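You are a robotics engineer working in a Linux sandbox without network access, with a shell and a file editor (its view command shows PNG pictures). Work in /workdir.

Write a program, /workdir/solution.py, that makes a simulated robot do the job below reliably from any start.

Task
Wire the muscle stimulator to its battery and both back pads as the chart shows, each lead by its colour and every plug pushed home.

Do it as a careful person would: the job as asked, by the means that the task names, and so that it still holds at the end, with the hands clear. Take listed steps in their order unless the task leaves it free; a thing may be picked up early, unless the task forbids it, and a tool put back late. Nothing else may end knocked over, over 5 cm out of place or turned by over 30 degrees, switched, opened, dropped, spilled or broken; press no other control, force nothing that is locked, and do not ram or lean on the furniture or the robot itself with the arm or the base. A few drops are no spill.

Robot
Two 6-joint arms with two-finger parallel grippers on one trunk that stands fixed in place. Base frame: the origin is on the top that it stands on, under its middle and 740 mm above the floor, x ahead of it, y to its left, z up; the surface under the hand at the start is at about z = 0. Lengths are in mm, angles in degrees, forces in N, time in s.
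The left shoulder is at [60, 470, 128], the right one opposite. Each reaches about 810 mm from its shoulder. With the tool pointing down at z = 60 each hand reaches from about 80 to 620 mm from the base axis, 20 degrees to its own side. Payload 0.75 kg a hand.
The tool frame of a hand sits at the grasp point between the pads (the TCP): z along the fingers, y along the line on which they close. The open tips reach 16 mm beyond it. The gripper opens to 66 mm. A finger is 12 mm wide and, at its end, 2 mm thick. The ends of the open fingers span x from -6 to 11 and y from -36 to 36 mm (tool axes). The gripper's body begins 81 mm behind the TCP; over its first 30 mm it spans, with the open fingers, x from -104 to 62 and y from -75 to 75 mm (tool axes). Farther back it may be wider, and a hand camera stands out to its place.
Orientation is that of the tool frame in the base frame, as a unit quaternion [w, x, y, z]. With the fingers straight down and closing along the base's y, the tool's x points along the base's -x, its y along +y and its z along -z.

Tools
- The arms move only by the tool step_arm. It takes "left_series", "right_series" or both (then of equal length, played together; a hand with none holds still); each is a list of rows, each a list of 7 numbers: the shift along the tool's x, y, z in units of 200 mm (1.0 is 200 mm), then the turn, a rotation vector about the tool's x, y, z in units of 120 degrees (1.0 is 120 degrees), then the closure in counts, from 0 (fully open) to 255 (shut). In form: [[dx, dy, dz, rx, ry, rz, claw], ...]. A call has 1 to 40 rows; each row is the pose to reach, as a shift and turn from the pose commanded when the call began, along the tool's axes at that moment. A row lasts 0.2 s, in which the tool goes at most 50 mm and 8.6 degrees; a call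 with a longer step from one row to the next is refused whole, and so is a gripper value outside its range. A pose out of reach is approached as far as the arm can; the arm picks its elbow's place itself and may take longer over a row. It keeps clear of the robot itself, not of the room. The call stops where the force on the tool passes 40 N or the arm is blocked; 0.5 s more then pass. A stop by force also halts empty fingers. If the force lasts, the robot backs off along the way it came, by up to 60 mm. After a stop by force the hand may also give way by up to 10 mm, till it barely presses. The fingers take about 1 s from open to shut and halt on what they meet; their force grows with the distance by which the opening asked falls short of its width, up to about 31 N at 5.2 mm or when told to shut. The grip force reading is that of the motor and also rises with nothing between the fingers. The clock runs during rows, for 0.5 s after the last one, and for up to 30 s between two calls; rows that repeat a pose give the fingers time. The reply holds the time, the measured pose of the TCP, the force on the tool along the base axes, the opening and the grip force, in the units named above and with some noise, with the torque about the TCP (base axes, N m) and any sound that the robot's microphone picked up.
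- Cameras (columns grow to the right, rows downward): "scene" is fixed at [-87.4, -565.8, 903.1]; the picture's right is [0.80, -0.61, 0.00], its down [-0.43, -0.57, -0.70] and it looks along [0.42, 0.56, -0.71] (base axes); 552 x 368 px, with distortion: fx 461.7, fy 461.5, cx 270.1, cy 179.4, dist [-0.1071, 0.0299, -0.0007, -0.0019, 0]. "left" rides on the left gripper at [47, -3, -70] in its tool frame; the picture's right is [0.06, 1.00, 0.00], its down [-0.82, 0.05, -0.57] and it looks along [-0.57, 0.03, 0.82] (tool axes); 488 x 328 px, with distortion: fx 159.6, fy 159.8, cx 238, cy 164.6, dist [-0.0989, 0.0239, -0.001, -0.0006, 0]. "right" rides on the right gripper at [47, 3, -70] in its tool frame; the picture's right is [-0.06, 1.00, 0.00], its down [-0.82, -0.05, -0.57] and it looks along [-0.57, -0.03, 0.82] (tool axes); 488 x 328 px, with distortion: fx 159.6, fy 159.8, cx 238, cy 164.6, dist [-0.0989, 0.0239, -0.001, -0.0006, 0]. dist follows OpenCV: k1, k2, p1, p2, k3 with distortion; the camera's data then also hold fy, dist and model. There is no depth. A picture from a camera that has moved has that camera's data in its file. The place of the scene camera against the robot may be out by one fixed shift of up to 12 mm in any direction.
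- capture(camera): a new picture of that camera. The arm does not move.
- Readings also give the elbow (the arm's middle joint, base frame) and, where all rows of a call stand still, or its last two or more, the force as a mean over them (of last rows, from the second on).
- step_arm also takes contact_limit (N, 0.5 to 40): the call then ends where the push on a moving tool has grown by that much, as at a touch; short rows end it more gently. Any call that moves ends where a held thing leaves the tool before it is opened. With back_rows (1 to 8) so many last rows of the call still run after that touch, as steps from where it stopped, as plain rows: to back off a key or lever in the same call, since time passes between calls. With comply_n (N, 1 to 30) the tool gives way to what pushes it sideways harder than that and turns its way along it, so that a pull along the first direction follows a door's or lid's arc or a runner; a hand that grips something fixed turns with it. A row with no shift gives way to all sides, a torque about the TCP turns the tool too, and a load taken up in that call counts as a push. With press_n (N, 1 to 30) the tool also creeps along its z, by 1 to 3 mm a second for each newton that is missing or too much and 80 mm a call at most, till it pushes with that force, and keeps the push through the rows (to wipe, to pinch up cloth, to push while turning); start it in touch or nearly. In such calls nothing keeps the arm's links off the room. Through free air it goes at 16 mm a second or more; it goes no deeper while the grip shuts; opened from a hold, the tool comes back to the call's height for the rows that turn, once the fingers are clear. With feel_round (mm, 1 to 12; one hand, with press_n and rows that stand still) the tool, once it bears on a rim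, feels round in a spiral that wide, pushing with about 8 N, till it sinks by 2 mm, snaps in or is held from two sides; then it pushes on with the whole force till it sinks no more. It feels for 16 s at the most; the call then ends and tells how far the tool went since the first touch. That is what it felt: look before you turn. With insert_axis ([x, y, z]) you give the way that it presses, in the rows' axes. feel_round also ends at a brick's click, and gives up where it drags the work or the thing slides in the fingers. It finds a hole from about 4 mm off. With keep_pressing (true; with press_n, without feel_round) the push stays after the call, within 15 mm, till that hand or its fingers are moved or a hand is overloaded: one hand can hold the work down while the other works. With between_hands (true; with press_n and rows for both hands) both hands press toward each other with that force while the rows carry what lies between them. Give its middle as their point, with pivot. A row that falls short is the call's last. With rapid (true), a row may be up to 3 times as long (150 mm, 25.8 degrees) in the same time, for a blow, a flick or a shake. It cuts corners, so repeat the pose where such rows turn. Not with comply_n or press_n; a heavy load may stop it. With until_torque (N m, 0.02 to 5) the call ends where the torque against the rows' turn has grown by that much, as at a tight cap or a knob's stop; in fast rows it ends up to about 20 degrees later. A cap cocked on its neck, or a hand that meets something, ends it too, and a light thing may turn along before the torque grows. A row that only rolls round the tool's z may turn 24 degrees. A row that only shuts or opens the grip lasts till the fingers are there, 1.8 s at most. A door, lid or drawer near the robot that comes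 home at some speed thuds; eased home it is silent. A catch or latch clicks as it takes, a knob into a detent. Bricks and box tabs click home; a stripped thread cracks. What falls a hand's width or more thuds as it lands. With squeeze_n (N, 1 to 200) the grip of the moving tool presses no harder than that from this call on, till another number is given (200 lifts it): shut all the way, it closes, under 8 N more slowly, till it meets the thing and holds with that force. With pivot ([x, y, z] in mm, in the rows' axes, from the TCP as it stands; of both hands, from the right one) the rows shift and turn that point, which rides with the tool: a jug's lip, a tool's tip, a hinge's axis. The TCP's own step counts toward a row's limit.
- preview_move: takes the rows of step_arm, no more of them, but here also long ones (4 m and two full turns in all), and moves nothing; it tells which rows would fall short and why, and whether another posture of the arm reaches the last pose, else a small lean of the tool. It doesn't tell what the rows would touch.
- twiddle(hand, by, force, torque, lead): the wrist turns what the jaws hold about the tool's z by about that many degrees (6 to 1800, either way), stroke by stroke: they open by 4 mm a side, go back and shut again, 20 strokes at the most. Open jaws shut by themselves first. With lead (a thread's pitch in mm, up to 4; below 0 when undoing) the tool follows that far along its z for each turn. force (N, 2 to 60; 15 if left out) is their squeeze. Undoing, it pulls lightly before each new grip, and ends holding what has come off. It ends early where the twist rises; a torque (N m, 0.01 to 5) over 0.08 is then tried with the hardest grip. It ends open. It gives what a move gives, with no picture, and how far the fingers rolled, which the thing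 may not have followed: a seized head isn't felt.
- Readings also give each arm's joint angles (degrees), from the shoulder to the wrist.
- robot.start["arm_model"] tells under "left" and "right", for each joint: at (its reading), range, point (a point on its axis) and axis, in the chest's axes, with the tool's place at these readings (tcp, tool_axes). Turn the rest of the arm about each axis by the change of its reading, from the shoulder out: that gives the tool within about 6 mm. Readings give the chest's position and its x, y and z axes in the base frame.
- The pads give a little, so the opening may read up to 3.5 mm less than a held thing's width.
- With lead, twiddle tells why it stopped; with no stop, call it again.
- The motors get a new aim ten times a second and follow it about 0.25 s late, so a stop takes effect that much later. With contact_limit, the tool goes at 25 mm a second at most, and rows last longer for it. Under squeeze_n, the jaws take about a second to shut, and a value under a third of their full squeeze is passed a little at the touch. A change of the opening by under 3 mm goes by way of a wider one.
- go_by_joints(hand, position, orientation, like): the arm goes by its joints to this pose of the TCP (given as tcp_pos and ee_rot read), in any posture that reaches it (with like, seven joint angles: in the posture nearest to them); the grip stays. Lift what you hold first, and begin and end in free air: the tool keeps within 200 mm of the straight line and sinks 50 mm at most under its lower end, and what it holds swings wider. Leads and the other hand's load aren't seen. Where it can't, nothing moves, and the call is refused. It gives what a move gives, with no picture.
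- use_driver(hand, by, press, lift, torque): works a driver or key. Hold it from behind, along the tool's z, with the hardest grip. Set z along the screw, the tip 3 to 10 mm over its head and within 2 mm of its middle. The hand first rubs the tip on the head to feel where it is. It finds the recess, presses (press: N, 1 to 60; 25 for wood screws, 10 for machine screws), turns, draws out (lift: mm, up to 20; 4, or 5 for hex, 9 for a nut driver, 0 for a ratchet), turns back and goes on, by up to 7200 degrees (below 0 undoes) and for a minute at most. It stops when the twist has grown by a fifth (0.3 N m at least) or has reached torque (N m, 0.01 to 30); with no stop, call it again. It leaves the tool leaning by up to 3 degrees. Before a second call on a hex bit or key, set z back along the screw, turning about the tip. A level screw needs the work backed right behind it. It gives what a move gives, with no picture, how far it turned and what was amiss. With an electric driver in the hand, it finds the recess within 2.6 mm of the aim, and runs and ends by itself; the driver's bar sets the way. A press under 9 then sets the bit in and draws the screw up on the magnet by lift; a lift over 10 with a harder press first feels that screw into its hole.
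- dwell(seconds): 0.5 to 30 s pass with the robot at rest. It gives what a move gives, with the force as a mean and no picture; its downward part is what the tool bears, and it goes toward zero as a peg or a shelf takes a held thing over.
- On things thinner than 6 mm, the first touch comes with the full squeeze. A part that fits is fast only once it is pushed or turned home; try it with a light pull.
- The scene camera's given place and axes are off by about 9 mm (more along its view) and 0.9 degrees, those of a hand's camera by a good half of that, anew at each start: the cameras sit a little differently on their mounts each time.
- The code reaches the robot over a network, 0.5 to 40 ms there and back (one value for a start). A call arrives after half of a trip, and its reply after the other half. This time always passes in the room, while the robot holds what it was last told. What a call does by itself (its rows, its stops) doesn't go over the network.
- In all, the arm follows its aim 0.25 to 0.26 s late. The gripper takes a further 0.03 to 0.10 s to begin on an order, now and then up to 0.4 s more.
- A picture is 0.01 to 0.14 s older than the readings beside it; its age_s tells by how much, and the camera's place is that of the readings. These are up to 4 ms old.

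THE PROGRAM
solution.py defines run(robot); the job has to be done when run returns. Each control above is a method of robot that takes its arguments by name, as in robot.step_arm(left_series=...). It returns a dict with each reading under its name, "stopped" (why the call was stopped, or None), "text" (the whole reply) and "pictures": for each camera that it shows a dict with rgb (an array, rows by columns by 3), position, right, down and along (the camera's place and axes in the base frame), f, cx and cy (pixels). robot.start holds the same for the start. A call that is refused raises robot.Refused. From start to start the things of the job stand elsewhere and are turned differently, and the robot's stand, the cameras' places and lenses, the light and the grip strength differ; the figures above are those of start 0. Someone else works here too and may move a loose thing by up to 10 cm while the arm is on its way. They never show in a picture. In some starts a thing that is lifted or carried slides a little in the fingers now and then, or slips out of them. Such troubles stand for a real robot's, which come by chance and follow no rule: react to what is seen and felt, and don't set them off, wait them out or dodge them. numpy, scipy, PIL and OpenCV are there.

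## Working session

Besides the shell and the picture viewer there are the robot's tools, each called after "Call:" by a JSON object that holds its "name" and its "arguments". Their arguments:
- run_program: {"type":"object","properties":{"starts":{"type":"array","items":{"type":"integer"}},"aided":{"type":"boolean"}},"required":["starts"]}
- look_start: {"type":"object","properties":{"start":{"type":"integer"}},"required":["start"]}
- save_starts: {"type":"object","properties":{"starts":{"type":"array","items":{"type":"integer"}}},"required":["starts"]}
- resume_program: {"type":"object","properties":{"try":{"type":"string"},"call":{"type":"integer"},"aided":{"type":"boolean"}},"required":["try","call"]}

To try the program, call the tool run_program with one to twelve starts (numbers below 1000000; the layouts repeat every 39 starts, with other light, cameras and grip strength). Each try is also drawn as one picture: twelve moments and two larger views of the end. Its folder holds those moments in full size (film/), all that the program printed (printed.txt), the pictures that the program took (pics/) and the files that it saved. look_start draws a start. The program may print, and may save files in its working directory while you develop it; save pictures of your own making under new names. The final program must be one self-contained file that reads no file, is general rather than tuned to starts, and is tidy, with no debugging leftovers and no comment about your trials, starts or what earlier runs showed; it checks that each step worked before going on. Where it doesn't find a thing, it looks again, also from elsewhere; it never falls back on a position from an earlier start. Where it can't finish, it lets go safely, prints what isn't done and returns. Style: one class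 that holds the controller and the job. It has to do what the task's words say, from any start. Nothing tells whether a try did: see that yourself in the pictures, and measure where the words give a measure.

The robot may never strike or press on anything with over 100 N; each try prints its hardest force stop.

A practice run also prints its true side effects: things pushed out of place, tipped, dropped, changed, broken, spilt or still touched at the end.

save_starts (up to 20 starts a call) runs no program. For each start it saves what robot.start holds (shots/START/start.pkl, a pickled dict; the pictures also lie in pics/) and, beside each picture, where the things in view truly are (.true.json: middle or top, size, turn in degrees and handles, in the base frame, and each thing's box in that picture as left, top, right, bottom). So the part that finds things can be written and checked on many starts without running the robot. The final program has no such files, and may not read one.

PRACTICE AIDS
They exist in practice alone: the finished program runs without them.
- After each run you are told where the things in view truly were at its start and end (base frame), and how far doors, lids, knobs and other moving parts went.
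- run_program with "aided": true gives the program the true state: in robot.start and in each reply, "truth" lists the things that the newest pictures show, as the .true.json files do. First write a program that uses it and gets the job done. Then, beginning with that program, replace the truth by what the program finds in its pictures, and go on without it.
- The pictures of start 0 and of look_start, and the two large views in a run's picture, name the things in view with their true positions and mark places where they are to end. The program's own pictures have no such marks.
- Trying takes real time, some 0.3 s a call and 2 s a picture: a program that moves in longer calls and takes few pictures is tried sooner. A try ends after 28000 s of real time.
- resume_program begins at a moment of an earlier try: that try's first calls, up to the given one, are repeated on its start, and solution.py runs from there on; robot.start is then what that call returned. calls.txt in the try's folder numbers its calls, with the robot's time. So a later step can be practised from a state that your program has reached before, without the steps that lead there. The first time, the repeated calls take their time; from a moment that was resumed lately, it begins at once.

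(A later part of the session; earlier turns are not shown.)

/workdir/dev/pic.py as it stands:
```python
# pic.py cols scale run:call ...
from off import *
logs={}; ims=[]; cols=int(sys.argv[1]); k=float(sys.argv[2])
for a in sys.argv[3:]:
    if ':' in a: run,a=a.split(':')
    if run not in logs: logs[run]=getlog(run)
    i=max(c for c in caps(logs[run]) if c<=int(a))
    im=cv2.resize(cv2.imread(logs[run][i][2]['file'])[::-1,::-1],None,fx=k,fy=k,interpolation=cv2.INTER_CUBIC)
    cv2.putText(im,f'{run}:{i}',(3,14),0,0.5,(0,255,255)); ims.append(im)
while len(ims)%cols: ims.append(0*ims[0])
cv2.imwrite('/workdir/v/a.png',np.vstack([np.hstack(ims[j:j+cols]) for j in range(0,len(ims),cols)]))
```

View /workdir/runs/028_start146/film.png

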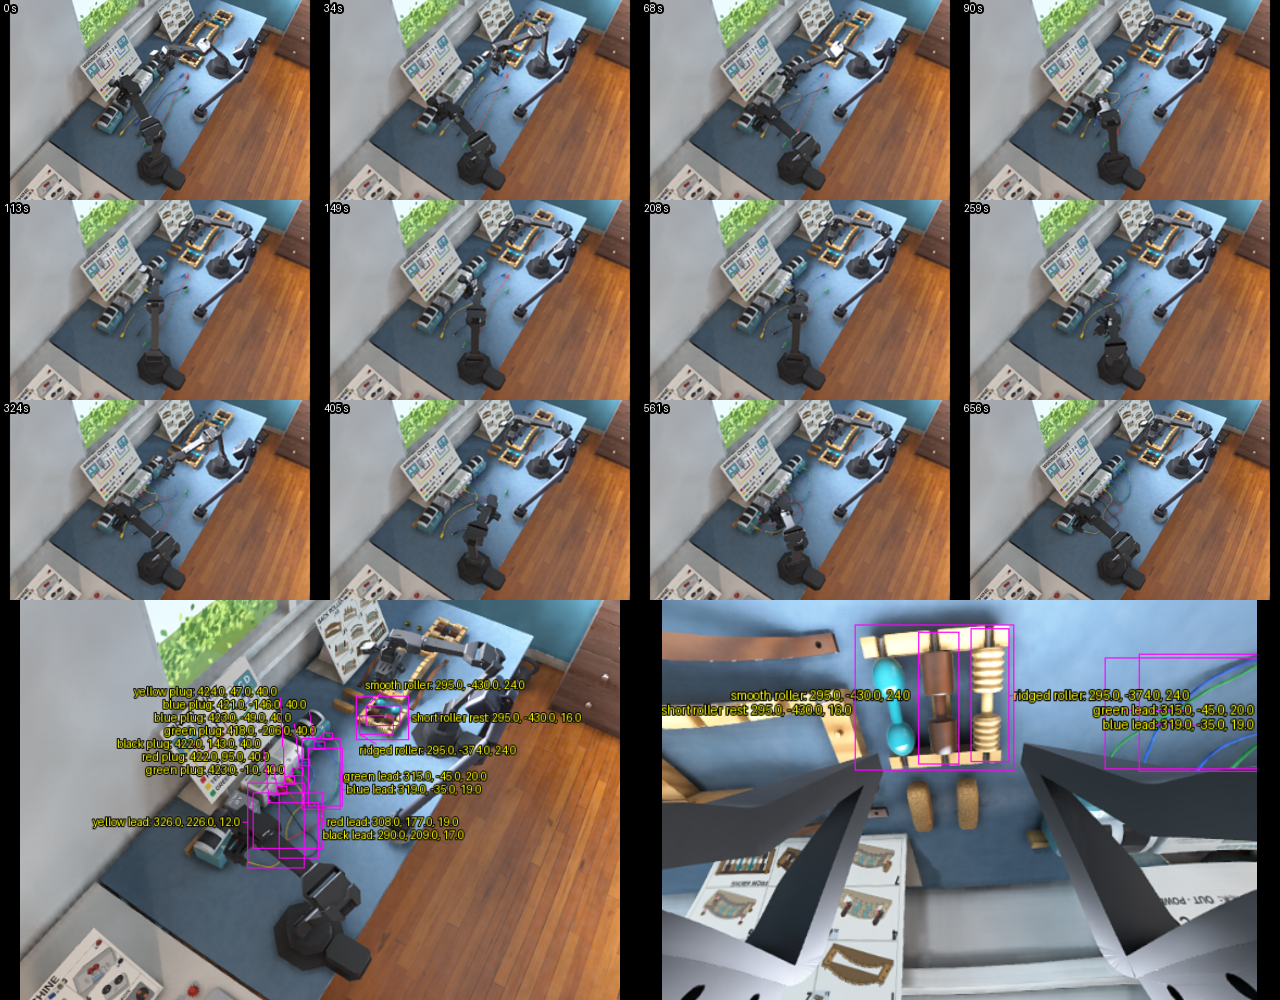

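```bash
cd /workdir; grep "GAP" runs/028_start146/notes.txt | tail -10; grep "GAP" runs/028_start148/notes.txt | tail -3; grep -n -E "NEXT|PUSHED|Setback|SETBACK|GAP|take |SAYS|push " runs/028_start143/notes.txt | sed -n '45,110p' | cut -c1-150
```

```text
[601 1382s] GAP A [0.4 0. ]
[603 1384s] GAP B [-0.5 -0.5]
[605 1387s] GAP OUT [-0.2  0.5]
[607 1389s] GAP POWER [-0.2  0. ]
[609 1392s] GAP 1 [1.3 0. ]
[611 1394s] GAP 2 [0.1 0. ]
[616 1404s] GAP 3 [0.4 0. ]
[618 1406s] GAP 4 [0.7 0. ]
[622 1411s] GAP C [1. 0.]
[626 1416s] GAP D [0.1 0. ]
[571 1346s] GAP 4 [0.1 0. ]
[575 1354s] GAP C [ 0.7 -0.5]
[579 1360s] GAP D [0.1 0. ]
299:[336 834s] push C right 0 slack 23.95 [0. 0. 0.]
309:[346 854s] step_arm SAYS ['heard: snap']
312:[347 855s] PUSHED C True True top 4.01
314:[351 862s] GAP C [-0.5  0. ]
316:[351 862s] == NEXT D ['green(193,-245 h-94 s0.85 c0.0)']
317:[352 862s] preview_move SAYS ['every row is in reach']
319:[355 869s] preview_move SAYS ['every row is in reach']
320:[355 869s] take green(191,-245 h-94) barrel 0 crowd 0.0 apart right True 0 15 0
341:[375 928s] push D right 0 slack 20.07 [0. 0. 0.]
361:[395 970s] step_arm SAYS ['heard: snap']
364:[396 972s] PUSHED D True True top 10.27
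366:[400 979s] GAP D [0.7 0.5]
368:[400 979s] == NEXT A ['yellow(333,197 h102 s0.81 c0.0)']
371:[406 990s] take yellow(336,184 h103) barrel 0 crowd 0.0 apart left True 0 15 0
405:[440 1095s] push A left 0 slack 21.6 [0. 0. 0.]
424:[458 1134s] PUSHED A False False top 9.81
443:[476 1181s] push A left 0 slack 5.74 [0. 0. 0.]
451:[483 1190s] PUSHED A False False top 6.0
470:[501 1225s] push A left 0 slack 5.39 [ 0.  0. -2.]
480:[510 1241s] PUSHED A False False top 4.82
483:[512 1246s] push A left 0 slack 22.39
500:[528 1275s] PUSHED A False False top 10.23
502:[532 1280s] GAP A [4.9 0. ]
504:[534 1282s] GAP A [4.9 0. ]
506:[536 1285s] GAP A [4.3 0. ]
509:[539 1291s] push A left 0 slack 3.82
516:[546 1302s] step_arm SAYS ['heard: snap']
519:[547 1304s] PUSHED A True True top 6.48
521:[551 1310s] GAP A [0.7 0. ]
523:[551 1310s] == NEXT B ['red(280,139 h92 s0.97 c0.0)']
525:[553 1315s] take red(273,113 h76) cable 31 crowd 0.0 apart left False 0 0 0
538:[574 1386s] == NEXT B ['red(277,117 h57 s0.95 c0.0)']
540:[576 1389s] take red(276,116 h58) barrel 0 crowd 0.57 NEAR left True 0 15 0
574:[611 1474s] push B left 0 slack 4.31 [0. 0. 0.]
583:[619 1488s] PUSHED B False False top 5.55
602:[638 1525s] push B left 0 slack 3.03 [0. 0. 0.]
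610:[645 1536s] PUSHED B False False top 4.82
629:[665 1579s] push B left 0 slack 2.9 [ 0.  0. -2.]
640:[675 1596s] PUSHED B False False top 5.1
643:[677 1602s] push B left 0 slack 24.75
660:[693 1634s] PUSHED B False False top 10.98
662:[697 1641s] GAP B None
663:[697 1641s] SETBACK no red plug is seen in socket B
665:[697 1641s] == NEXT B []
670:[704 1655s] take red(407,255 h23) barrel 0 crowd 0.0 apart left True 0 15 0
695:[732 1717s] push B left 0 slack 3.03 [0. 0. 0.]
704:[740 1731s] PUSHED B False False top 5.66
723:[757 1767s] push B left 0 slack 2.67 [0. 0. 0.]
731:[764 1778s] PUSHED B False False top 5.47
751:[783 1811s] push B left 0 slack 2.92 [ 0.  0. -2.]
760:[792 1824s] step_arm SAYS ['heard: snap']
763:[793 1826s] PUSHED B True True top 4.08
766:[799 1832s] GAP B [0.4 0. ]
768:[799 1832s] == NEXT OUT ['black(370,355 h57 s0.91 c0.0)']
770:[801 1835s] take black(369,349 h57) barrel 0 crowd 0.0 apart left True 0 15 0
789:[820 1889s] push OUT left 0 slack 11.24 [0. 0. 0.]
804:[835 1923s] step_arm SAYS ['heard: snap']
807:[836 1925s] PUSHED OUT True True top 4.33
809:[840 1931s] GAP OUT [0.7 0. ]
813:[842 1933s] GAP A [1.3 0. ]
815:[844 1935s] GAP B [0.7 0. ]
817:[846 1938s] GAP OUT [1.3 0. ]
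819:[848 1941s] GAP POWER [ 0.1 -0.5]
821:[851 1948s] GAP 1 [0.7 0. ]
823:[853 1950s] GAP 2 [1. 0.]
825:[855 1953s] GAP 3 [0.7 0. ]
```

```bash
cd /workdir; sed -n '385,665p' runs/028_start143/notes.txt | grep -v settle | cut -c1-110 | awk 'NR<=110 || NR>=190'
```

```text
[423 1044s]     pull -1.7 lag -1.6 give 2.47 span 332 [346 261 119]
[424 1049s]     pull -1.42 lag -1.05 give 2.57 span 347 [352 277 122]
[425 1052s]     pull -1.37 lag -0.89 give 2.56 span 347 [352 276 124]
[426 1054s]   refresh left pad True [ 0.65  1.09 -0.57] 2
[427 1060s]     pull -1.47 lag -1.82 give 3.0 span 363 [349 302  56]
[429 1064s]   grip [  1.65 -12.81] [-0.26 -1.63 -0.5 ] 0.45 13.9
[429 1064s]   follow False [0. 0. 0.]
[431 1071s]   refresh left pad True [-0.12  0.28  0.  ] 2
[432 1077s]     pull -1.69 lag -2.46 give 3.0 span 364 [350 303  56]
[434 1081s]   grip [  1.65 -12.81] [-0.26 -1.63 -1.  ] 0.44 13.9
[434 1081s]   follow False [0. 0. 0.]
[436 1085s]   grip [  1.65 -12.81] [-0.45 -1.3  -1.  ] 0.46 13.9
[436 1085s]   follow False [0. 0. 0.]
[438 1090s]   grip [  1.65 -12.81] [ 0.01 -2.28  0.  ] 0.48 13.9
[438 1090s]   follow False [0. 0. 0.]
[440 1095s] push A left 0 slack 21.6 [0. 0. 0.]
[441 1097s]     f 0.0 [-3.4 -0.3  0.4] [-0.6 -0.2] [-9  2  1]
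[442 1100s]     f 0.7 [-3.2  0.8 -0.7] [-0.1 -0.5] [-10   3   0]
[443 1101s]     f 1.9 [-2.9  0.8 -0.7] [ 0.1 -0.6] [-4 -1 -2]
[444 1103s]     f 3.1 [-1.1  2.   0.2] [-0.5 -0.1] [-7 -1 -2]
[445 1106s]     f 3.7 [0.2 2.9 0.9] [-0.6  0. ] [-10   0  -4]
[446 1109s]     f 4.6 [3.8 5.2 2.6] [-0.6  0.3] [-11   3  -3]
[447 1112s]     f 3.7 [8.1 5.5 3.8] [-0.5  0.5] [-12   5   0]
[448 1114s]     f 2.2 [8.2 5.5 3.6] [-0.6  0.1] [-12   1   0]
[449 1116s]     f 3.4 [11.8  8.1  4.6] [-0.6  0.4] [-9  0  0]
[450 1119s]     f 2.5 [12.2  8.3  4.2] [-0.6  0.1] [-13   1   1]
[451 1121s]     f 3.7 [12.5  8.2  3.9] [-0.8 -0.2] [-18   1   3]
[452 1122s]     f 4.9 [12.6  8.1  3.8] [-0.7 -0.1] [-16   1   4]
[453 1124s]     f 6.1 [12.9  7.9  4.2] [-1.1  0.1] [-16   0   0]
[454 1126s]     f 7.3 [13.7  7.9  4.7] [-1.4  0.4] [-19   0   3]
[455 1128s]     f 8.5 [16.1  6.9  5.4] [-2.1  1. ] [-18  -1   5]
[456 1130s]     f 8.6 [16.5  6.4  5. ] [-2.8  1. ] [-25   0   4]
[457 1132s]     f 9.8 [16.9  7.1  3.6] [-2.6  0.9] [-26   1   3]
[458 1134s]     f 0.0 [16.5  6.7  3.5] [-2.6  0.8] [-1  0  0]
[458 1134s] PUSHED A False False top 9.81
[460 1140s]   grip [  1.65 -12.81] [ -4.9   0.  -11.5] 0.4 14.3
[460 1140s] back out True
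[463 1148s]   grip [  1.65 -12.81] [ -5.    0.  -11.5] 0.42 14.3
[463 1148s]   follow False [0. 0. 0.]
[466 1157s]   refresh left pad True [-3.25  0.77 -5.49] 3
[467 1159s]     pull -1.39 lag -1.56 give 2.99 span 366 [367 301 117]
[468 1163s]     pull -1.22 lag -1.13 give 3.06 span 380 [367 317 112]
[471 1171s]   grip [  1.65 -12.81] [ -4.9   0.  -11. ] 0.35 14.3
[471 1171s]   follow False [0. 0. 0.]
[473 1175s]   grip [  1.65 -12.81] [ -4.8   0.  -10.5] 0.36 14.3
[473 1175s]   follow False [0. 0. 0.]
[475 1179s]   grip [  1.65 -12.81] [ -4.8   0.  -11.5] 0.37 14.1
[475 1179s]   follow False [0. 0. 0.]
[476 1181s] push A left 0 slack 5.74 [0. 0. 0.]
[477 1182s]     f 0.0 [-5.9  0.4  0. ] [ 0.3 -0.5] [-10   2   0]
[478 1184s]     f 1.2 [-5.7  0.4  0.2] [ 0.1 -0.5] [-8 -1 -1]
[479 1186s]     f 2.4 [-5.8  0.4  0.1] [-0.7 -0.5] [-11   0  -1]
[480 1186s]     f 3.6 [-5.7  0.4  0.1] [-0.4 -0.5] [-9  0  0]
[481 1188s]     f 4.8 [-5.  -0.6  0.6] [-0.8 -0.2] [-13   0  -1]
[482 1189s]     f 6.0 [-5.  -0.7  0.8] [-0.9 -0.1] [-12  -1  -3]
[483 1190s]     f 0.0 [-5.3 -1.   0.4] [-0.9 -0.1] [ 0 -1  1]
[483 1190s] PUSHED A False False top 6.0
[485 1195s]   grip [  1.65 -12.81] [ -5.1   0.  -12.5] 0.39 14.3
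[485 1195s] back out True
[487 1198s]   grip [  1.65 -12.81] [ -4.93  -0.65 -12.5 ] 0.4 14.3
[487 1198s]   follow False [0. 0. 0.]
[490 1205s]   refresh left pad True [ 0.54 -1.16  0.36] 2
[491 1207s]     pull -0.99 lag -0.35 give 2.99 span 365 [368 300 117]
[492 1209s]     pull -1.09 lag -0.72 give 3.04 span 378 [369 315 111]
[495 1214s]   grip [  1.65 -12.81] [ -5.2   0.  -13. ] 0.37 14.3
[495 1214s]   follow False [0. 0. 0.]
[497 1218s]   grip [  1.65 -12.81] [ -5.3   0.  -13.5] 0.37 14.3
[497 1218s]   follow False [0. 0. 0.]
[499 1221s]   grip [  1.65 -12.81] [ -4.18  -1.96 -11.  ] 0.41 14.1
[499 1221s]   follow False [0. 0. 0.]
[501 1225s] push A left 0 slack 5.39 [ 0.  0. -2.]
[502 1227s]     f 0.0 [-4.  -0.5 -2.1] [-0.2 -0.2] [-6  2  0]
[503 1229s]     f 1.0 [-3.8 -0.4 -1.9] [-0.4 -0.3] [-5  0 -4]
[504 1231s]     f 2.2 [-3.7 -0.4 -1.8] [-0.5 -0.3] [-7  0 -5]
[505 1232s]     f 3.4 [-3.   0.1 -1.4] [-0.6 -0.2] [-8 -1 -5]
[506 1234s]     f 4.6 [0.3 0.1 0.7] [-1.   0.3] [-11   1  -2]
[507 1236s]     f 3.6 [ 2.8  0.1 -0.3] [-1.   0.5] [-13   3   2]
[508 1238s]     f 3.6 [ 4.  -0.2 -1.5] [-0.7  0. ] [-15   3   0]
[509 1239s]     f 4.8 [ 4.2 -0.2 -1.5] [-1. -0.] [-14   2  -1]
[510 1241s]     f 0.0 [ 4.3 -0.2 -1.5] [-1. -0.] [0 0 1]
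[510 1241s] PUSHED A False False top 4.82
[512 1246s]   grip [  1.65 -12.81] [ -4.43  -3.26 -17.  ] 0.44 14.1
[512 1246s] back out False
[512 1246s] push A left 0 slack 22.39
[513 1249s]     f 0.0 [ 4.4 -0.7 -2.3] [-0.3 -0.8] [ 5 -3 -3]
[514 1251s]     f 1.2 [ 5.1 -0.8 -1.8] [-0.2 -0.6] [-3 -1 -5]
[515 1252s]     f 2.4 [ 6.3  0.  -0.8] [-0.5 -0.4] [-4  0 -8]
[516 1255s]     f 3.6 [9.7 1.9 1.7] [-0.8  0.1] [-5  0 -7]
[517 1256s]     f 2.3 [11.8  1.8  2. ] [-0.5  0.3] [-12   5   4]
[518 1258s]     f 2.9 [14.7  2.   1. ] [-0.1  0. ] [-12   3   0]
[519 1259s]     f 2.3 [15.8  2.6 -0.8] [ 0.3 -0. ] [-11   6   3]
[520 1261s]     f 3.5 [17.8  4.2  0.1] [ 0.3 -0. ] [-8  2 -2]
[521 1263s]     f 4.2 [18.9  5.1  0. ] [0.3 0. ] [-14   5   1]
[522 1265s]     f 5.4 [18.9  5.2 -0.1] [ 0.6 -0.1] [-16   5  -1]
[523 1266s]     f 6.6 [19.1  4.8  0.2] [ 0.4 -0. ] [-15   3  -2]
[524 1268s]     f 7.8 [19.6  4.   0.2] [-0.2  0.1] [-18   5   0]
[525 1269s]     f 9.0 [20.7  2.8  0.3] [-0.3  0.3] [-20   3  -1]
[526 1271s]     f 10.2 [23.3  0.2  0.4] [-0.9  0.7] [-21   3   1]
[527 1273s]     f 10.2 [24.6 -1.5  0.1] [-0.3  0.6] [-24   4  -1]
[528 1275s]     f 0.0 [24.5 -1.8  0. ] [-0.2  0.5] [ 0 -1  0]
[528 1275s] PUSHED A False False top 10.23
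[532 1280s]   refresh left pad True [-1.02  1.61  1.77] 3
[532 1280s] GAP A [4.9 0. ]
[534 1282s]   refresh left pad True [-0.69 -0.84 -0.43] 3
[534 1282s] GAP A [4.9 0. ]
[536 1285s]   refresh left pad True [-0.89 -1.77  0.68] 3
[536 1285s] GAP A [4.3 0. ]
[539 1291s]   closed 14.3 33.3 [420.59 308.94  52.59] [-1.6, 2.0, 3.8]
[539 1291s] push A left 0 slack 3.82
[540 1292s]     f 0.0 [ 9.4  2.8 -1.9] [ 0.  -0.5] [-6  2 -4]
[640 1528s]     f 0.3 [-3.3 -0.6  1.5] [ 0.2 -0.4] [-11   5   0]
[641 1529s]     f 1.2 [-3.2 -0.8  1.5] [-0.3 -0.3] [-4 -2  1]
[642 1530s]     f 2.4 [-3.2 -0.8  1.4] [-0.4 -0.3] [-6 -1  2]
[643 1532s]     f 3.6 [-3.1 -0.8  1.6] [-0.4 -0.2] [-9  0 -1]
[644 1533s]     f 4.8 [-2.9 -0.8  1.4] [-0.7 -0.1] [-13  -1   2]
[645 1536s]     f 0.0 [-3.4 -1.5  1.6] [-0.9 -0.1] [ 3 -3 -1]
[645 1536s] PUSHED B False False top 4.82
[647 1540s]   grip [  1.27 -12.1 ] [-0.5  0.  -2. ] 0.31 14.3
[647 1540s] back out True
[649 1544s]   grip [  1.27 -12.1 ] [-0.6  0.  -2.5] 0.31 14.3
[649 1544s]   follow False [0. 0. 0.]
[651 1550s]     pull -0.52 lag 1.07 give 2.94 span 279 [374 259 119]
[652 1552s]     pull -1.02 lag -0.22 give 2.77 span 295 [370 273 125]
[654 1556s]   refresh left pad True [0.   0.06 0.26] 2
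[657 1563s]   grip [  1.27 -12.1 ] [-0.5  0.  -2.5] 0.32 14.3
[657 1563s]   follow False [0. 0. 0.]
[660 1569s]   grip [  1.27 -12.1 ] [-0.6  0.  -2.5] 0.31 14.3
[660 1569s]   follow False [0. 0. 0.]
[662 1573s]   grip [  1.27 -12.1 ] [-0.5  0.  -1.5] 0.29 14.3
[662 1573s]   follow False [0. 0. 0.]
[665 1579s] push B left 0 slack 2.9 [ 0.  0. -2.]
[666 1581s]     f 0.0 [-3.6 -0.3 -0.9] [ 0.2 -0.2] [-6  3  0]
[667 1583s]     f 0.6 [-2.6 -0.2 -2.1] [-0.2 -0.3] [-6  1  1]
[668 1584s]     f 1.2 [-2.4  0.4 -1.8] [-0.2 -0.3] [-4  0 -4]
[669 1586s]     f 2.4 [-2.5  0.5 -1.9] [-0.3 -0.3] [-5  0 -6]
[670 1587s]     f 3.6 [-2.4  0.6 -1.9] [-0.5 -0.2] [-7 -2 -4]
[671 1589s]     f 4.8 [ 0.9  0.9 -0.2] [-1.2  0.6] [-7 -1 -7]
[672 1591s]     f 4.2 [3.9 0.9 0.3] [-1.2  0.8] [-15   4   0]
[673 1593s]     f 3.9 [4.  0.9 0.3] [-1.   0.6] [-17   6   0]
[674 1594s]     f 5.1 [4.3 0.9 0.3] [-1.1  0.5] [-14   1   0]
[675 1596s]     f 0.0 [4.3 0.8 0.4] [-1.   0.7] [ 3 -2  1]
[675 1596s] PUSHED B False False top 5.1
[677 1602s]   grip [  1.27 -12.1 ] [-1.7  0.  -8.5] 0.29 14.3
[677 1602s] back out False
[677 1602s] push B left 0 slack 24.75
[678 1605s]     f 0.0 [ 6.5 -0.3  1. ] [-0.2 -0.4] [ 5 -4 -1]
[679 1607s]     f 0.4 [ 9.7 -1.1  1.6] [-0.3  0.4] [-5  4  1]
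[680 1609s]     f 0.0 [11.4 -0.7  0.1] [ 0.3 -0.1] [-4  3  0]
[681 1611s]     f 0.4 [13.7 -0.8  1.6] [0.3 0. ] [-5  2 -1]
[682 1612s]     f 0.4 [13.8 -0.9 -0.1] [ 0.3 -0.1] [-9  4  2]
[683 1614s]     f 1.5 [14.  -1.  -1.3] [ 0.2 -0.2] [-10   5  -1]
[684 1616s]     f 2.7 [15.1 -1.  -0.8] [-0.5 -0. ] [-4 -1 -6]
[685 1619s]     f 3.8 [17.1 -1.7  1.1] [-0.8  0.3] [-11   2  -3]
[686 1620s]     f 4.2 [17.5 -1.5 -1.1] [-1.   0.1] [-17   6   1]
[687 1622s]     f 5.4 [17.8 -1.5 -1.2] [-0.7  0.2] [-10  -2  -3]
[688 1624s]     f 6.6 [17.8 -1.4 -1.1] [-1.2  0.1] [-14  -1  -6]
[689 1626s]     f 7.8 [18.5 -1.4 -0.6] [-1.3  0.4] [-15  -2  -4]
[690 1627s]     f 9.0 [19.6 -1.2  0.3] [-1.7  0.8] [-19  -2  -3]
[691 1629s]     f 10.1 [21.1 -1.2  1.3] [-2.4  1.2] [-23   1  -2]
[692 1631s]     f 11.0 [22.6 -1.7 -0.6] [-2.6  1.2] [-28   4   0]
[693 1634s]     f 0.0 [21.8 -2.2 -0.1] [-2.6  1.3] [0 0 0]
[693 1634s] PUSHED B False False top 10.98
[697 1640s]   refresh left pad True [ 0.11 -1.54  0.47] 2
[697 1641s] GAP B None
[697 1641s] SETBACK no red plug is seen in socket B
[697 1641s] checkpoint  697
[697 1641s] == NEXT B []
```

```bash
cd /workdir/dev; python3 pic.py 3 1.0 028_start146:601 603 028_start148:579 028_start143:439 475 512 610 677 697
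```

```text
(no output)
```

View /workdir/v/a.png

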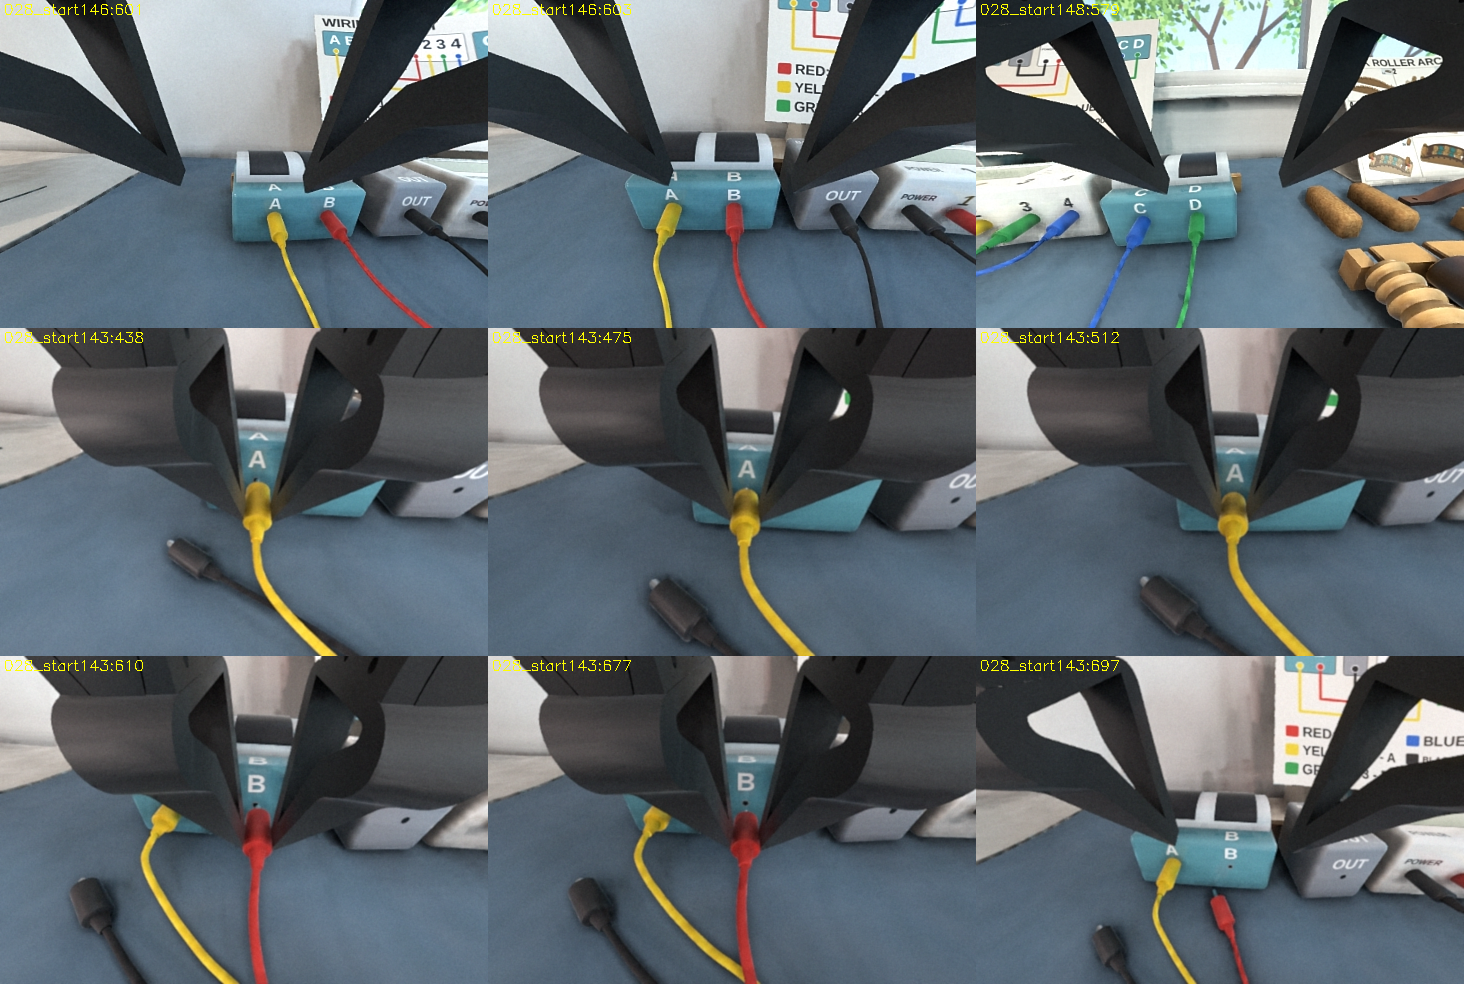

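```bash
cd /workdir; cat src/d_see.py
```

```text
    # ------------------------------------------------------------------ the cameras

    def told_camera(self, picture):
        return self.pose(picture["position"], self.frame(picture["right"], picture["down"], picture["along"]))

    @staticmethod
    def make_lens(picture):
        focus = np.array([picture["f"], picture.get("fy", picture["f"])])
        centre = np.array([picture["cx"], picture["cy"]]) - 0.5
        distortion = np.array(picture.get("dist", np.zeros(5)), float)
        rows, columns = picture["rgb"].shape[:2]
        pixels = np.dstack(np.meshgrid(np.arange(columns), np.arange(rows))).astype(float)
        matrix = np.array([[focus[0], 0, centre[0]], [0, focus[1], centre[1]], [0, 0, 1]])
        flat = cv2.undistortPointsIter(pixels.reshape(-1, 1, 2), matrix, distortion, None, None, (3, 40, 1e-6))
        rays = np.dstack([flat.reshape(rows, columns, 2), np.ones((rows, columns))])
        return Record(focus=focus, centre=centre, distortion=distortion, rays=rays, size=np.array([columns, rows]))

    def project(self, lens, camera, points):
        local = self.within(camera, points)
        depth = np.maximum(local[..., 2], 0.3 * np.hypot(local[..., 0], local[..., 1]) + 1e-6)
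        x, y = local[..., 0] / depth, local[..., 1] / depth
        k1, k2, p1, p2, k3 = lens.distortion
        r2 = x * x + y * y
        scale = 1 + r2 * (k1 + r2 * (k2 + r2 * k3))
        return np.stack([x * scale + 2 * p1 * x * y + p2 * (r2 + 2 * x * x),
                         y * scale + p1 * (r2 + 2 * y * y) + 2 * p2 * x * y], -1) * lens.focus + lens.centre

    @staticmethod
    def sample(image, pixels):
        if image.ndim == 3:
            return np.stack([Wiring.sample(image[..., k], pixels) for k in range(image.shape[2])], -1)
        return map_coordinates(image, [pixels[..., 1], pixels[..., 0]], order=1, mode="nearest")

    def camera(self, view):
        arm = view.arm
        return self.forward(arm, view.angles + arm.offset + view.drift) @ self.mount(arm)

    def pixels(self, view, points):
        return self.project(view.arm.lens, self.camera(view), points)

    def at_height(self, view, pixels, height):
        """Where the rays through these pixels meet a level plane."""
        camera = self.camera(view)
        rays = self.sample(view.arm.lens.rays, np.asarray(pixels, float)) @ camera[:3, :3].T
        return camera[:3, 3] + rays * (height - camera[2, 3]) / np.minimum(rays[..., 2:], -1e-3)

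    def flatten(self, view, image, points):
        """The image as it falls on a grid of points."""
        return cv2.remap(image, self.pixels(view, points).astype(np.float32), None, cv2.INTER_LINEAR)

    def look(self, arm):
        rgb = self.robot.capture(camera=arm.side)["pictures"][arm.side]["rgb"].astype(np.float32)
        return Record(arm=arm, rgb=rgb, grey=rgb @ np.float32([0.3, 0.59, 0.11]), width=self.width(arm),
                      angles=self.read_angles(arm), drift=arm.drift.copy(), seen=[])

    def finger_outline(self, arm, mount):
        """Pixels along the edges of the open fingers, and the outward normals there."""
        part = np.linspace(0, 1, 8)[None, :, None]
        points = FINGER_EDGES[:, :1] * (1 - part) + FINGER_EDGES[:, 1:] * part + [0, FULL_OPENING / 2, 0]
        pixels = self.project(arm.lens, mount, np.stack([points * [1, -1, 1], points[:, ::-1]]))
        along = np.gradient(pixels, axis=2)
        normals = along[..., ::-1] * [1, -1] / np.linalg.norm(along, axis=-1, keepdims=True)
        return pixels.reshape(-1, 2), normals.reshape(-1, 2)

    def calibrate_mount(self, arm, views):
        """Finds how the camera sits from the open fingers, which stand still in all its pictures."""
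        mean = np.mean([view.grey for view in views], axis=0)
        level = np.log(mean + 10)

        def contrast(shift):
            pixels, normals = self.finger_outline(arm, self.shifted(arm.told_mount, shift))
            return np.tanh(3 * (self.sample(level, pixels + 4 * normals)
                                - self.sample(level, pixels - 4 * normals))).mean()

        coarse = max(itertools.product(np.arange(-15, 16, 3.0), repeat=3), key=contrast)
        arm.mount_error[:3] = max(np.add(coarse, list(itertools.product(range(-2, 3), repeat=3))), key=contrast)
        for reach in (4.0, 2.5, 1.5):
            pixels, normals = self.finger_outline(arm, self.mount(arm))
            line = pixels[:, None] + np.arange(-reach, reach + 0.01, 0.1)[:, None] * normals[:, None]
            across = 0.7 * normals[:, None]
            rise = gaussian_filter1d(self.sample(mean, line + across) - self.sample(mean, line - across), 3)
            edge, clear = line[np.arange(len(line)), rise.argmax(1)], rise.max(1) > 6

            def errors():
                return ((self.finger_outline(arm, self.mount(arm))[0] - edge) * normals).sum(1) * clear / 0.3

            self.fit([(arm.mount_error, 0, [6] * 3 + [0.5 * DEG] * 3)], [(errors, [arm.mount_error])])
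        return np.mean(clear & (np.abs(errors()) < 3))

    # ------------------------------------------------------------------ devices and chart

    @staticmethod
    def stamp(shapes, size, half):
        """A picture of (shape, shift to the right) pairs, each of that height, on a blank."""
        half = np.array(half) * STAMP_SCALE
        rows, columns = np.indices(2 * half[::-1] + 1)
        image = np.zeros(rows.shape, np.uint8)
        for shape, shift in shapes:
            x, y, unit = columns - half[0], rows - half[1], size * STAMP_SCALE / 14
            if shape in GLYPHS:
                strokes = [np.reshape(stroke, (-1, 2)) * [unit, -unit] + half + [shift * STAMP_SCALE, 0]
                           for stroke in GLYPHS[shape]]
                cv2.polylines(image, [np.int32(np.round(16 * stroke)) for stroke in strokes],
                              False, 255, int(2.4 * unit), cv2.LINE_AA, 4)
            else:
                distance = np.hypot(x, y) if shape == "dot" else np.maximum(abs(x), abs(y))
                image = np.uint8(255 * np.clip(7 * unit + 0.5 - distance, 0, 1))
        return image.astype(np.float32) / 255

    def make_marks(self):
        """The holes, labels and squares by which devices and chart are located."""
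        marks = []

        def add(owner, socket, kind, at, ink, shapes, size, half):
            marks.append(Record(owner=owner, socket=socket, kind=kind, at=np.array([*at, 0.0]),
                                half=np.array(half), image=ink * self.stamp(shapes, size, half)))

        for socket, (owner, along, across) in SOCKETS.items():
            ink, row = -1 if owner == "stimulator" else 1, SOCKET_HEIGHT + LABEL_RISE
            add(owner, socket, "hole", (along, SOCKET_HEIGHT), -1, [("dot", 0)],
                4.6 if socket in GLYPHS else 6.2, (7, 7))
            if socket in GLYPHS:
                add(owner, socket, "label", (along, row), ink, [(socket, 0)], 13, (11, 9))
                add("chart", socket, "label", (across, CHART_LABEL_ROW), ink, [(socket, 0)], 24, (15, 18))
        for middle in OUT_LETTERS.values():
            add("battery", "OUT", "label", (middle, SOCKET_HEIGHT + LABEL_RISE), 1,
                [(letter, along - middle) for letter, along in OUT_LETTERS.items()], 12, (10, 9))
        for at in CHART_SQUARES:
            add("chart", None, "square", at, -1, [("square", 0)], 21, (15, 16))
        return marks

    def face(self, owner, place=None):
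        """The frame of a thing's front: x to the right, y up it, z out of it.

        A place is (x, y, heading) of the middle of the front's lower edge.
        """
        x, y, heading = self.places[owner] if place is None else place
        lean, foot = (CHART_LEAN, CHART_FOOT) if owner == "chart" else (0.0, TABLE)
        ahead = np.array([np.cos(heading), np.sin(heading), 0])
        up, out = np.cos(lean) * UP + np.sin(lean) * ahead, np.sin(lean) * UP - np.cos(lean) * ahead
        return self.pose([x, y, foot], np.column_stack([[ahead[1], -ahead[0], 0], up, out]))

    def socket_place(self, socket):
        """The middle of a socket's mouth, and the direction into it."""
        owner, along, _ = SOCKETS[socket]
        face = self.face(owner)
        return self.apply(face, [along, SOCKET_HEIGHT, 0]), -face[:3, 2]

    def match_mark(self, view, camera, mark, reach):
        """The pixel of a mark within reach of where it is expected, or None."""
        face, fine = self.face(mark.owner), 4
        steps = [(0, 0, 0), (.5, 0, 0), (0, .5, 0), (-.5, 0, 0), (0, -.5, 0)]
        around = self.project(view.arm.lens, camera, self.apply(face, mark.at + steps))
        affine = (around[1:3] - around[3:]).T
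        half = np.ceil(np.abs(affine) @ mark.half).astype(int)
        low = np.round(around[0]).astype(int) - half - reach
        high = low + 2 * (half + reach) + 1
        if (low.min() < 0 or (high > view.arm.lens.size).any()
                or np.linalg.svd(affine, compute_uv=False)[1] * mark.half.min() < 2.6):
            return None
        scale = fine * affine @ np.diag([1, -1]) / STAMP_SCALE

        def draw(image, shift, blur):
            origin = fine * (half + shift) + (fine - 1) / 2 - scale @ mark.half * STAMP_SCALE
            large = cv2.warpAffine(image, np.column_stack([scale, origin]), (fine * (2 * half + 1)).tolist())
            return cv2.resize(cv2.GaussianBlur(large, (0, 0), blur * fine), None,
                              fx=1 / fine, fy=1 / fine, interpolation=cv2.INTER_AREA)

        region = np.s_[low[1]:high[1], low[0]:high[0]]
        window = view.rgb[region].min(2) if mark.kind == "square" else view.grey[region]
        shift = np.zeros(2)
        inside = draw(np.ones_like(mark.image), shift, 0.1) > 0.5
        model = draw(mark.image, shift, 0.6)
        scores = cv2.matchTemplate(window, model, cv2.TM_CCOEFF_NORMED, mask=inside.astype(np.float32))
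        _, best, _, (column, row) = cv2.minMaxLoc(np.nan_to_num(scores, posinf=0, neginf=0))
        if best < 0.7:
            return None
        values = window[row:row + len(model), column:column + model.shape[1]][inside]
        for _ in range(3):
            down, right = np.gradient(model)
            basis = np.column_stack([model[inside], -right[inside], -down[inside],
                                     np.ones(len(values)), *np.nonzero(inside)])
            weights = np.linalg.lstsq(basis, values, rcond=None)[0]
            if weights[0] < 14:
                return None
            shift += 0.85 * np.clip(weights[1:3] / weights[0], -0.7, 0.7)
            model = draw(mark.image, shift, 0.6)
        if np.std(values - basis @ weights) > 0.52 * weights[0] * model[inside].std():
            return None
        return low + half + [column, row] + shift

    def match_marks(self, view, reach, owners=None):
        camera, held = self.camera(view), view.arm.held
        covered = self.filled - {held and held.socket}
        marks = [mark for mark in self.marks if mark.owner in (owners or self.places)
                 and not (mark.kind == "hole" and mark.socket in covered)]
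        found = [(mark, self.match_mark(view, camera, mark, reach)) for mark in marks]
        view.seen = [(mark, pixel) for mark, pixel in found if pixel is not None]

    def search_marks(self, view, groups, owner, distances, rows, span):
        """Seeks groups of marks on upright fronts at any of these distances.

        Gives (score, [(mark, pixel), ...], the owner's rough place) for each group's best match.
        """
        step = 2.0 if owner == "chart" else 1.0
        middle = self.camera(view)[1, 3]
        across, up = np.meshgrid(np.arange(-span, span, step), np.arange(rows[1], rows[0], -step))
        grid = np.dstack([across, up, 0 * up])
        faces = [self.face(owner, (distance, middle, 0.0)) for distance in distances]
        flats = [self.flatten(view, view.grey, self.apply(face, grid)) for face in faces]
        ripple = np.float32(np.indices(up.shape).sum(0) % 2) * 8
        results = []
        for group in groups:
            low = np.min([mark.at[:2] - mark.half for mark in group], axis=0)
            high = np.max([mark.at[:2] + mark.half for mark in group], axis=0)
            model = np.zeros(np.int32((high - low)[::-1] * STAMP_SCALE) + 2, np.float32)
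            for mark in group:
                column, row = np.int32(STAMP_SCALE * (np.abs(mark.at[:2] - [low[0], high[1]]) - mark.half))
                model[row:row + len(mark.image), column:column + mark.image.shape[1]] = mark.image
            stride = int(step * STAMP_SCALE)
            model = cv2.GaussianBlur(model, (0, 0), stride)[::stride, ::stride]
            peaks = [cv2.minMaxLoc(cv2.matchTemplate(flat + ripple, model, cv2.TM_CCOEFF_NORMED)) for flat in flats]
            best = int(np.argmax([peak[1] for peak in peaks]))
            column, row = peaks[best][3]
            origin = grid[row, column] - [low[0], high[1], 0]
            pixels = self.pixels(view, self.apply(faces[best], [origin + mark.at for mark in group]))
            place = np.r_[self.apply(faces[best], origin * [1, 0, 0])[:2], 0.0]
            results.append((peaks[best][1], list(zip(group, pixels)), place))
        return results

    def search_devices(self, view):
        """Recognises sockets anywhere in a picture; gives the rough places of their devices."""
        groups = [[mark for mark in self.marks if mark.socket == socket and mark.owner != "chart"
                   and not (mark.kind == "hole" and socket in self.filled)]
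                  for socket in SOCKETS if socket != "POWER"]
        back = self.camera(view)[0, 3]
        distances = back + np.geomspace(max(300 - back, 70), max(460 - back, 120), 7)
        view.seen, rough = [], []
        for score, pairs, place in sorted(self.search_marks(view, groups, "battery", distances, (0, 115), 240),
                                          key=lambda result: -result[0]):
            taken = any(np.linalg.norm(pixel - other) < 6 for _, pixel in pairs for _, other in view.seen)
            if score > (0.78 if len(pairs) > 1 else 0.86) and not taken:
                view.seen += pairs
                rough.append((pairs[0][0].owner, place))
        return rough

    def search_chart(self, view):
        group = [mark for mark in self.marks if mark.owner == "chart" and mark.socket in ("1", "2", "3", "4")]
        score, pairs, place = self.search_marks(view, [group], "chart", (470, 510, 550, 590), (170, 290), 330)[0]
        view.seen += pairs if score > 0.75 else []
        return [("chart", place)] if score > 0.75 else []

    def mark_errors(self, view):
        faces = {owner: self.face(owner) for owner in {mark.owner for mark, _ in view.seen}}
        points = [self.apply(faces[mark.owner], mark.at) for mark, _ in view.seen]
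        return self.pixels(view, points) - [pixel for _, pixel in view.seen]

    def adjust(self, views, unknowns, spread, rounds=5):
        """Fits the unknowns, and each view's drift, to the marks seen in the views."""
        views = [view for view in views if view.seen]
        terms = [(lambda view=view: self.mark_errors(view).ravel() / spread,
                  [view.drift, view.arm.offset, view.arm.mount_error,
                   *(self.places[owner] for owner in {mark.owner for mark, _ in view.seen})]) for view in views]
        self.fit(unknowns + [(view.drift, 0, 0.15 * DEG) for view in views], terms, rounds)

    def calibrate(self, views):
        """Finds the joints' offsets and the places of devices and chart from these pictures."""
        def adopt(sightings):
            for owner in {owner for owner, _ in sightings}:
                self.places[owner] = np.median([place for name, place in sightings if name == owner], axis=0)

        def refine(spread):
            places = [(place, place.copy() * [1, 1, 0], [50, 50, 0.2]) for place in self.places.values()]
            self.adjust(views, of_arms + places, spread)

        of_arms = [(arm.offset, 0, np.array([1.5, 1.5, 1.5, 4, 4, 4]) * DEG) for arm in self.arms]
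        of_arms += [(arm.mount_error, arm.mount_error.copy(), [0.3] * 3 + [0.2 * DEG] * 3) for arm in self.arms]
        adopt([sighting for view in views for sighting in self.search_devices(view)])
        for spread in (8, 2, 0.7):
            refine(spread)
        adopt([sighting for view in views for sighting in self.search_chart(view)])
        refine(1.5)
        for reach, spread in ((5, 0.4), (3, 0.12)):
            for view in views:
                self.match_marks(view, reach)
            refine(spread)
        good = [name for view in views if view.seen for (mark, _), error in zip(view.seen, self.mark_errors(view))
                if np.linalg.norm(error) < 0.5 for name in (mark.owner, view.arm.side)]
        return (all(good.count(owner) >= 3 for owner in [*DEVICES, "chart"])
                and all(good.count(arm.side) >= 25 for arm in self.arms))

    def station(self, arm, x, y, z, heading=0, pitch=0, roll=0):
        """A pose that is given for the left hand, and mirrored for the right."""
        return self.pose([x, arm.sign * y, z], self.attitude(arm.sign * heading, pitch, arm.sign * roll))

    def look_from(self, stations):
        """Pictures by both hands from pairs of stations."""
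        views = []
        for pair in stations:
            self.send([self.plan(arm, self.route(arm, [self.station(arm, *values)]))
                       for arm, values in zip(self.arms, pair)], 2)
            views += [self.look(arm) for arm in self.arms]
        return views

    def survey(self):
        """Looks at devices and chart until arms and cameras are calibrated. Gives the pictures."""
        for arm in self.arms:
            self.anchor(arm)
        views = []
        for shift in ((0, 0, 0), (15, 45, 10), (-15, -30, 20)):
            stations = SURVEY_STATIONS + (*shift, 0, 0, 0)
            views += self.look_from(zip(stations, np.roll(stations, 3, axis=0)))
            for arm in self.arms:
                self.calibrate_mount(arm, [view for view in views if view.arm is arm])
            if self.calibrate(views):
                break
        missing = [owner for owner in [*DEVICES, "chart"] if owner not in self.places]
        if missing:
            raise self.Setback(f"the {missing[0]} is not to be seen")
        return views
```

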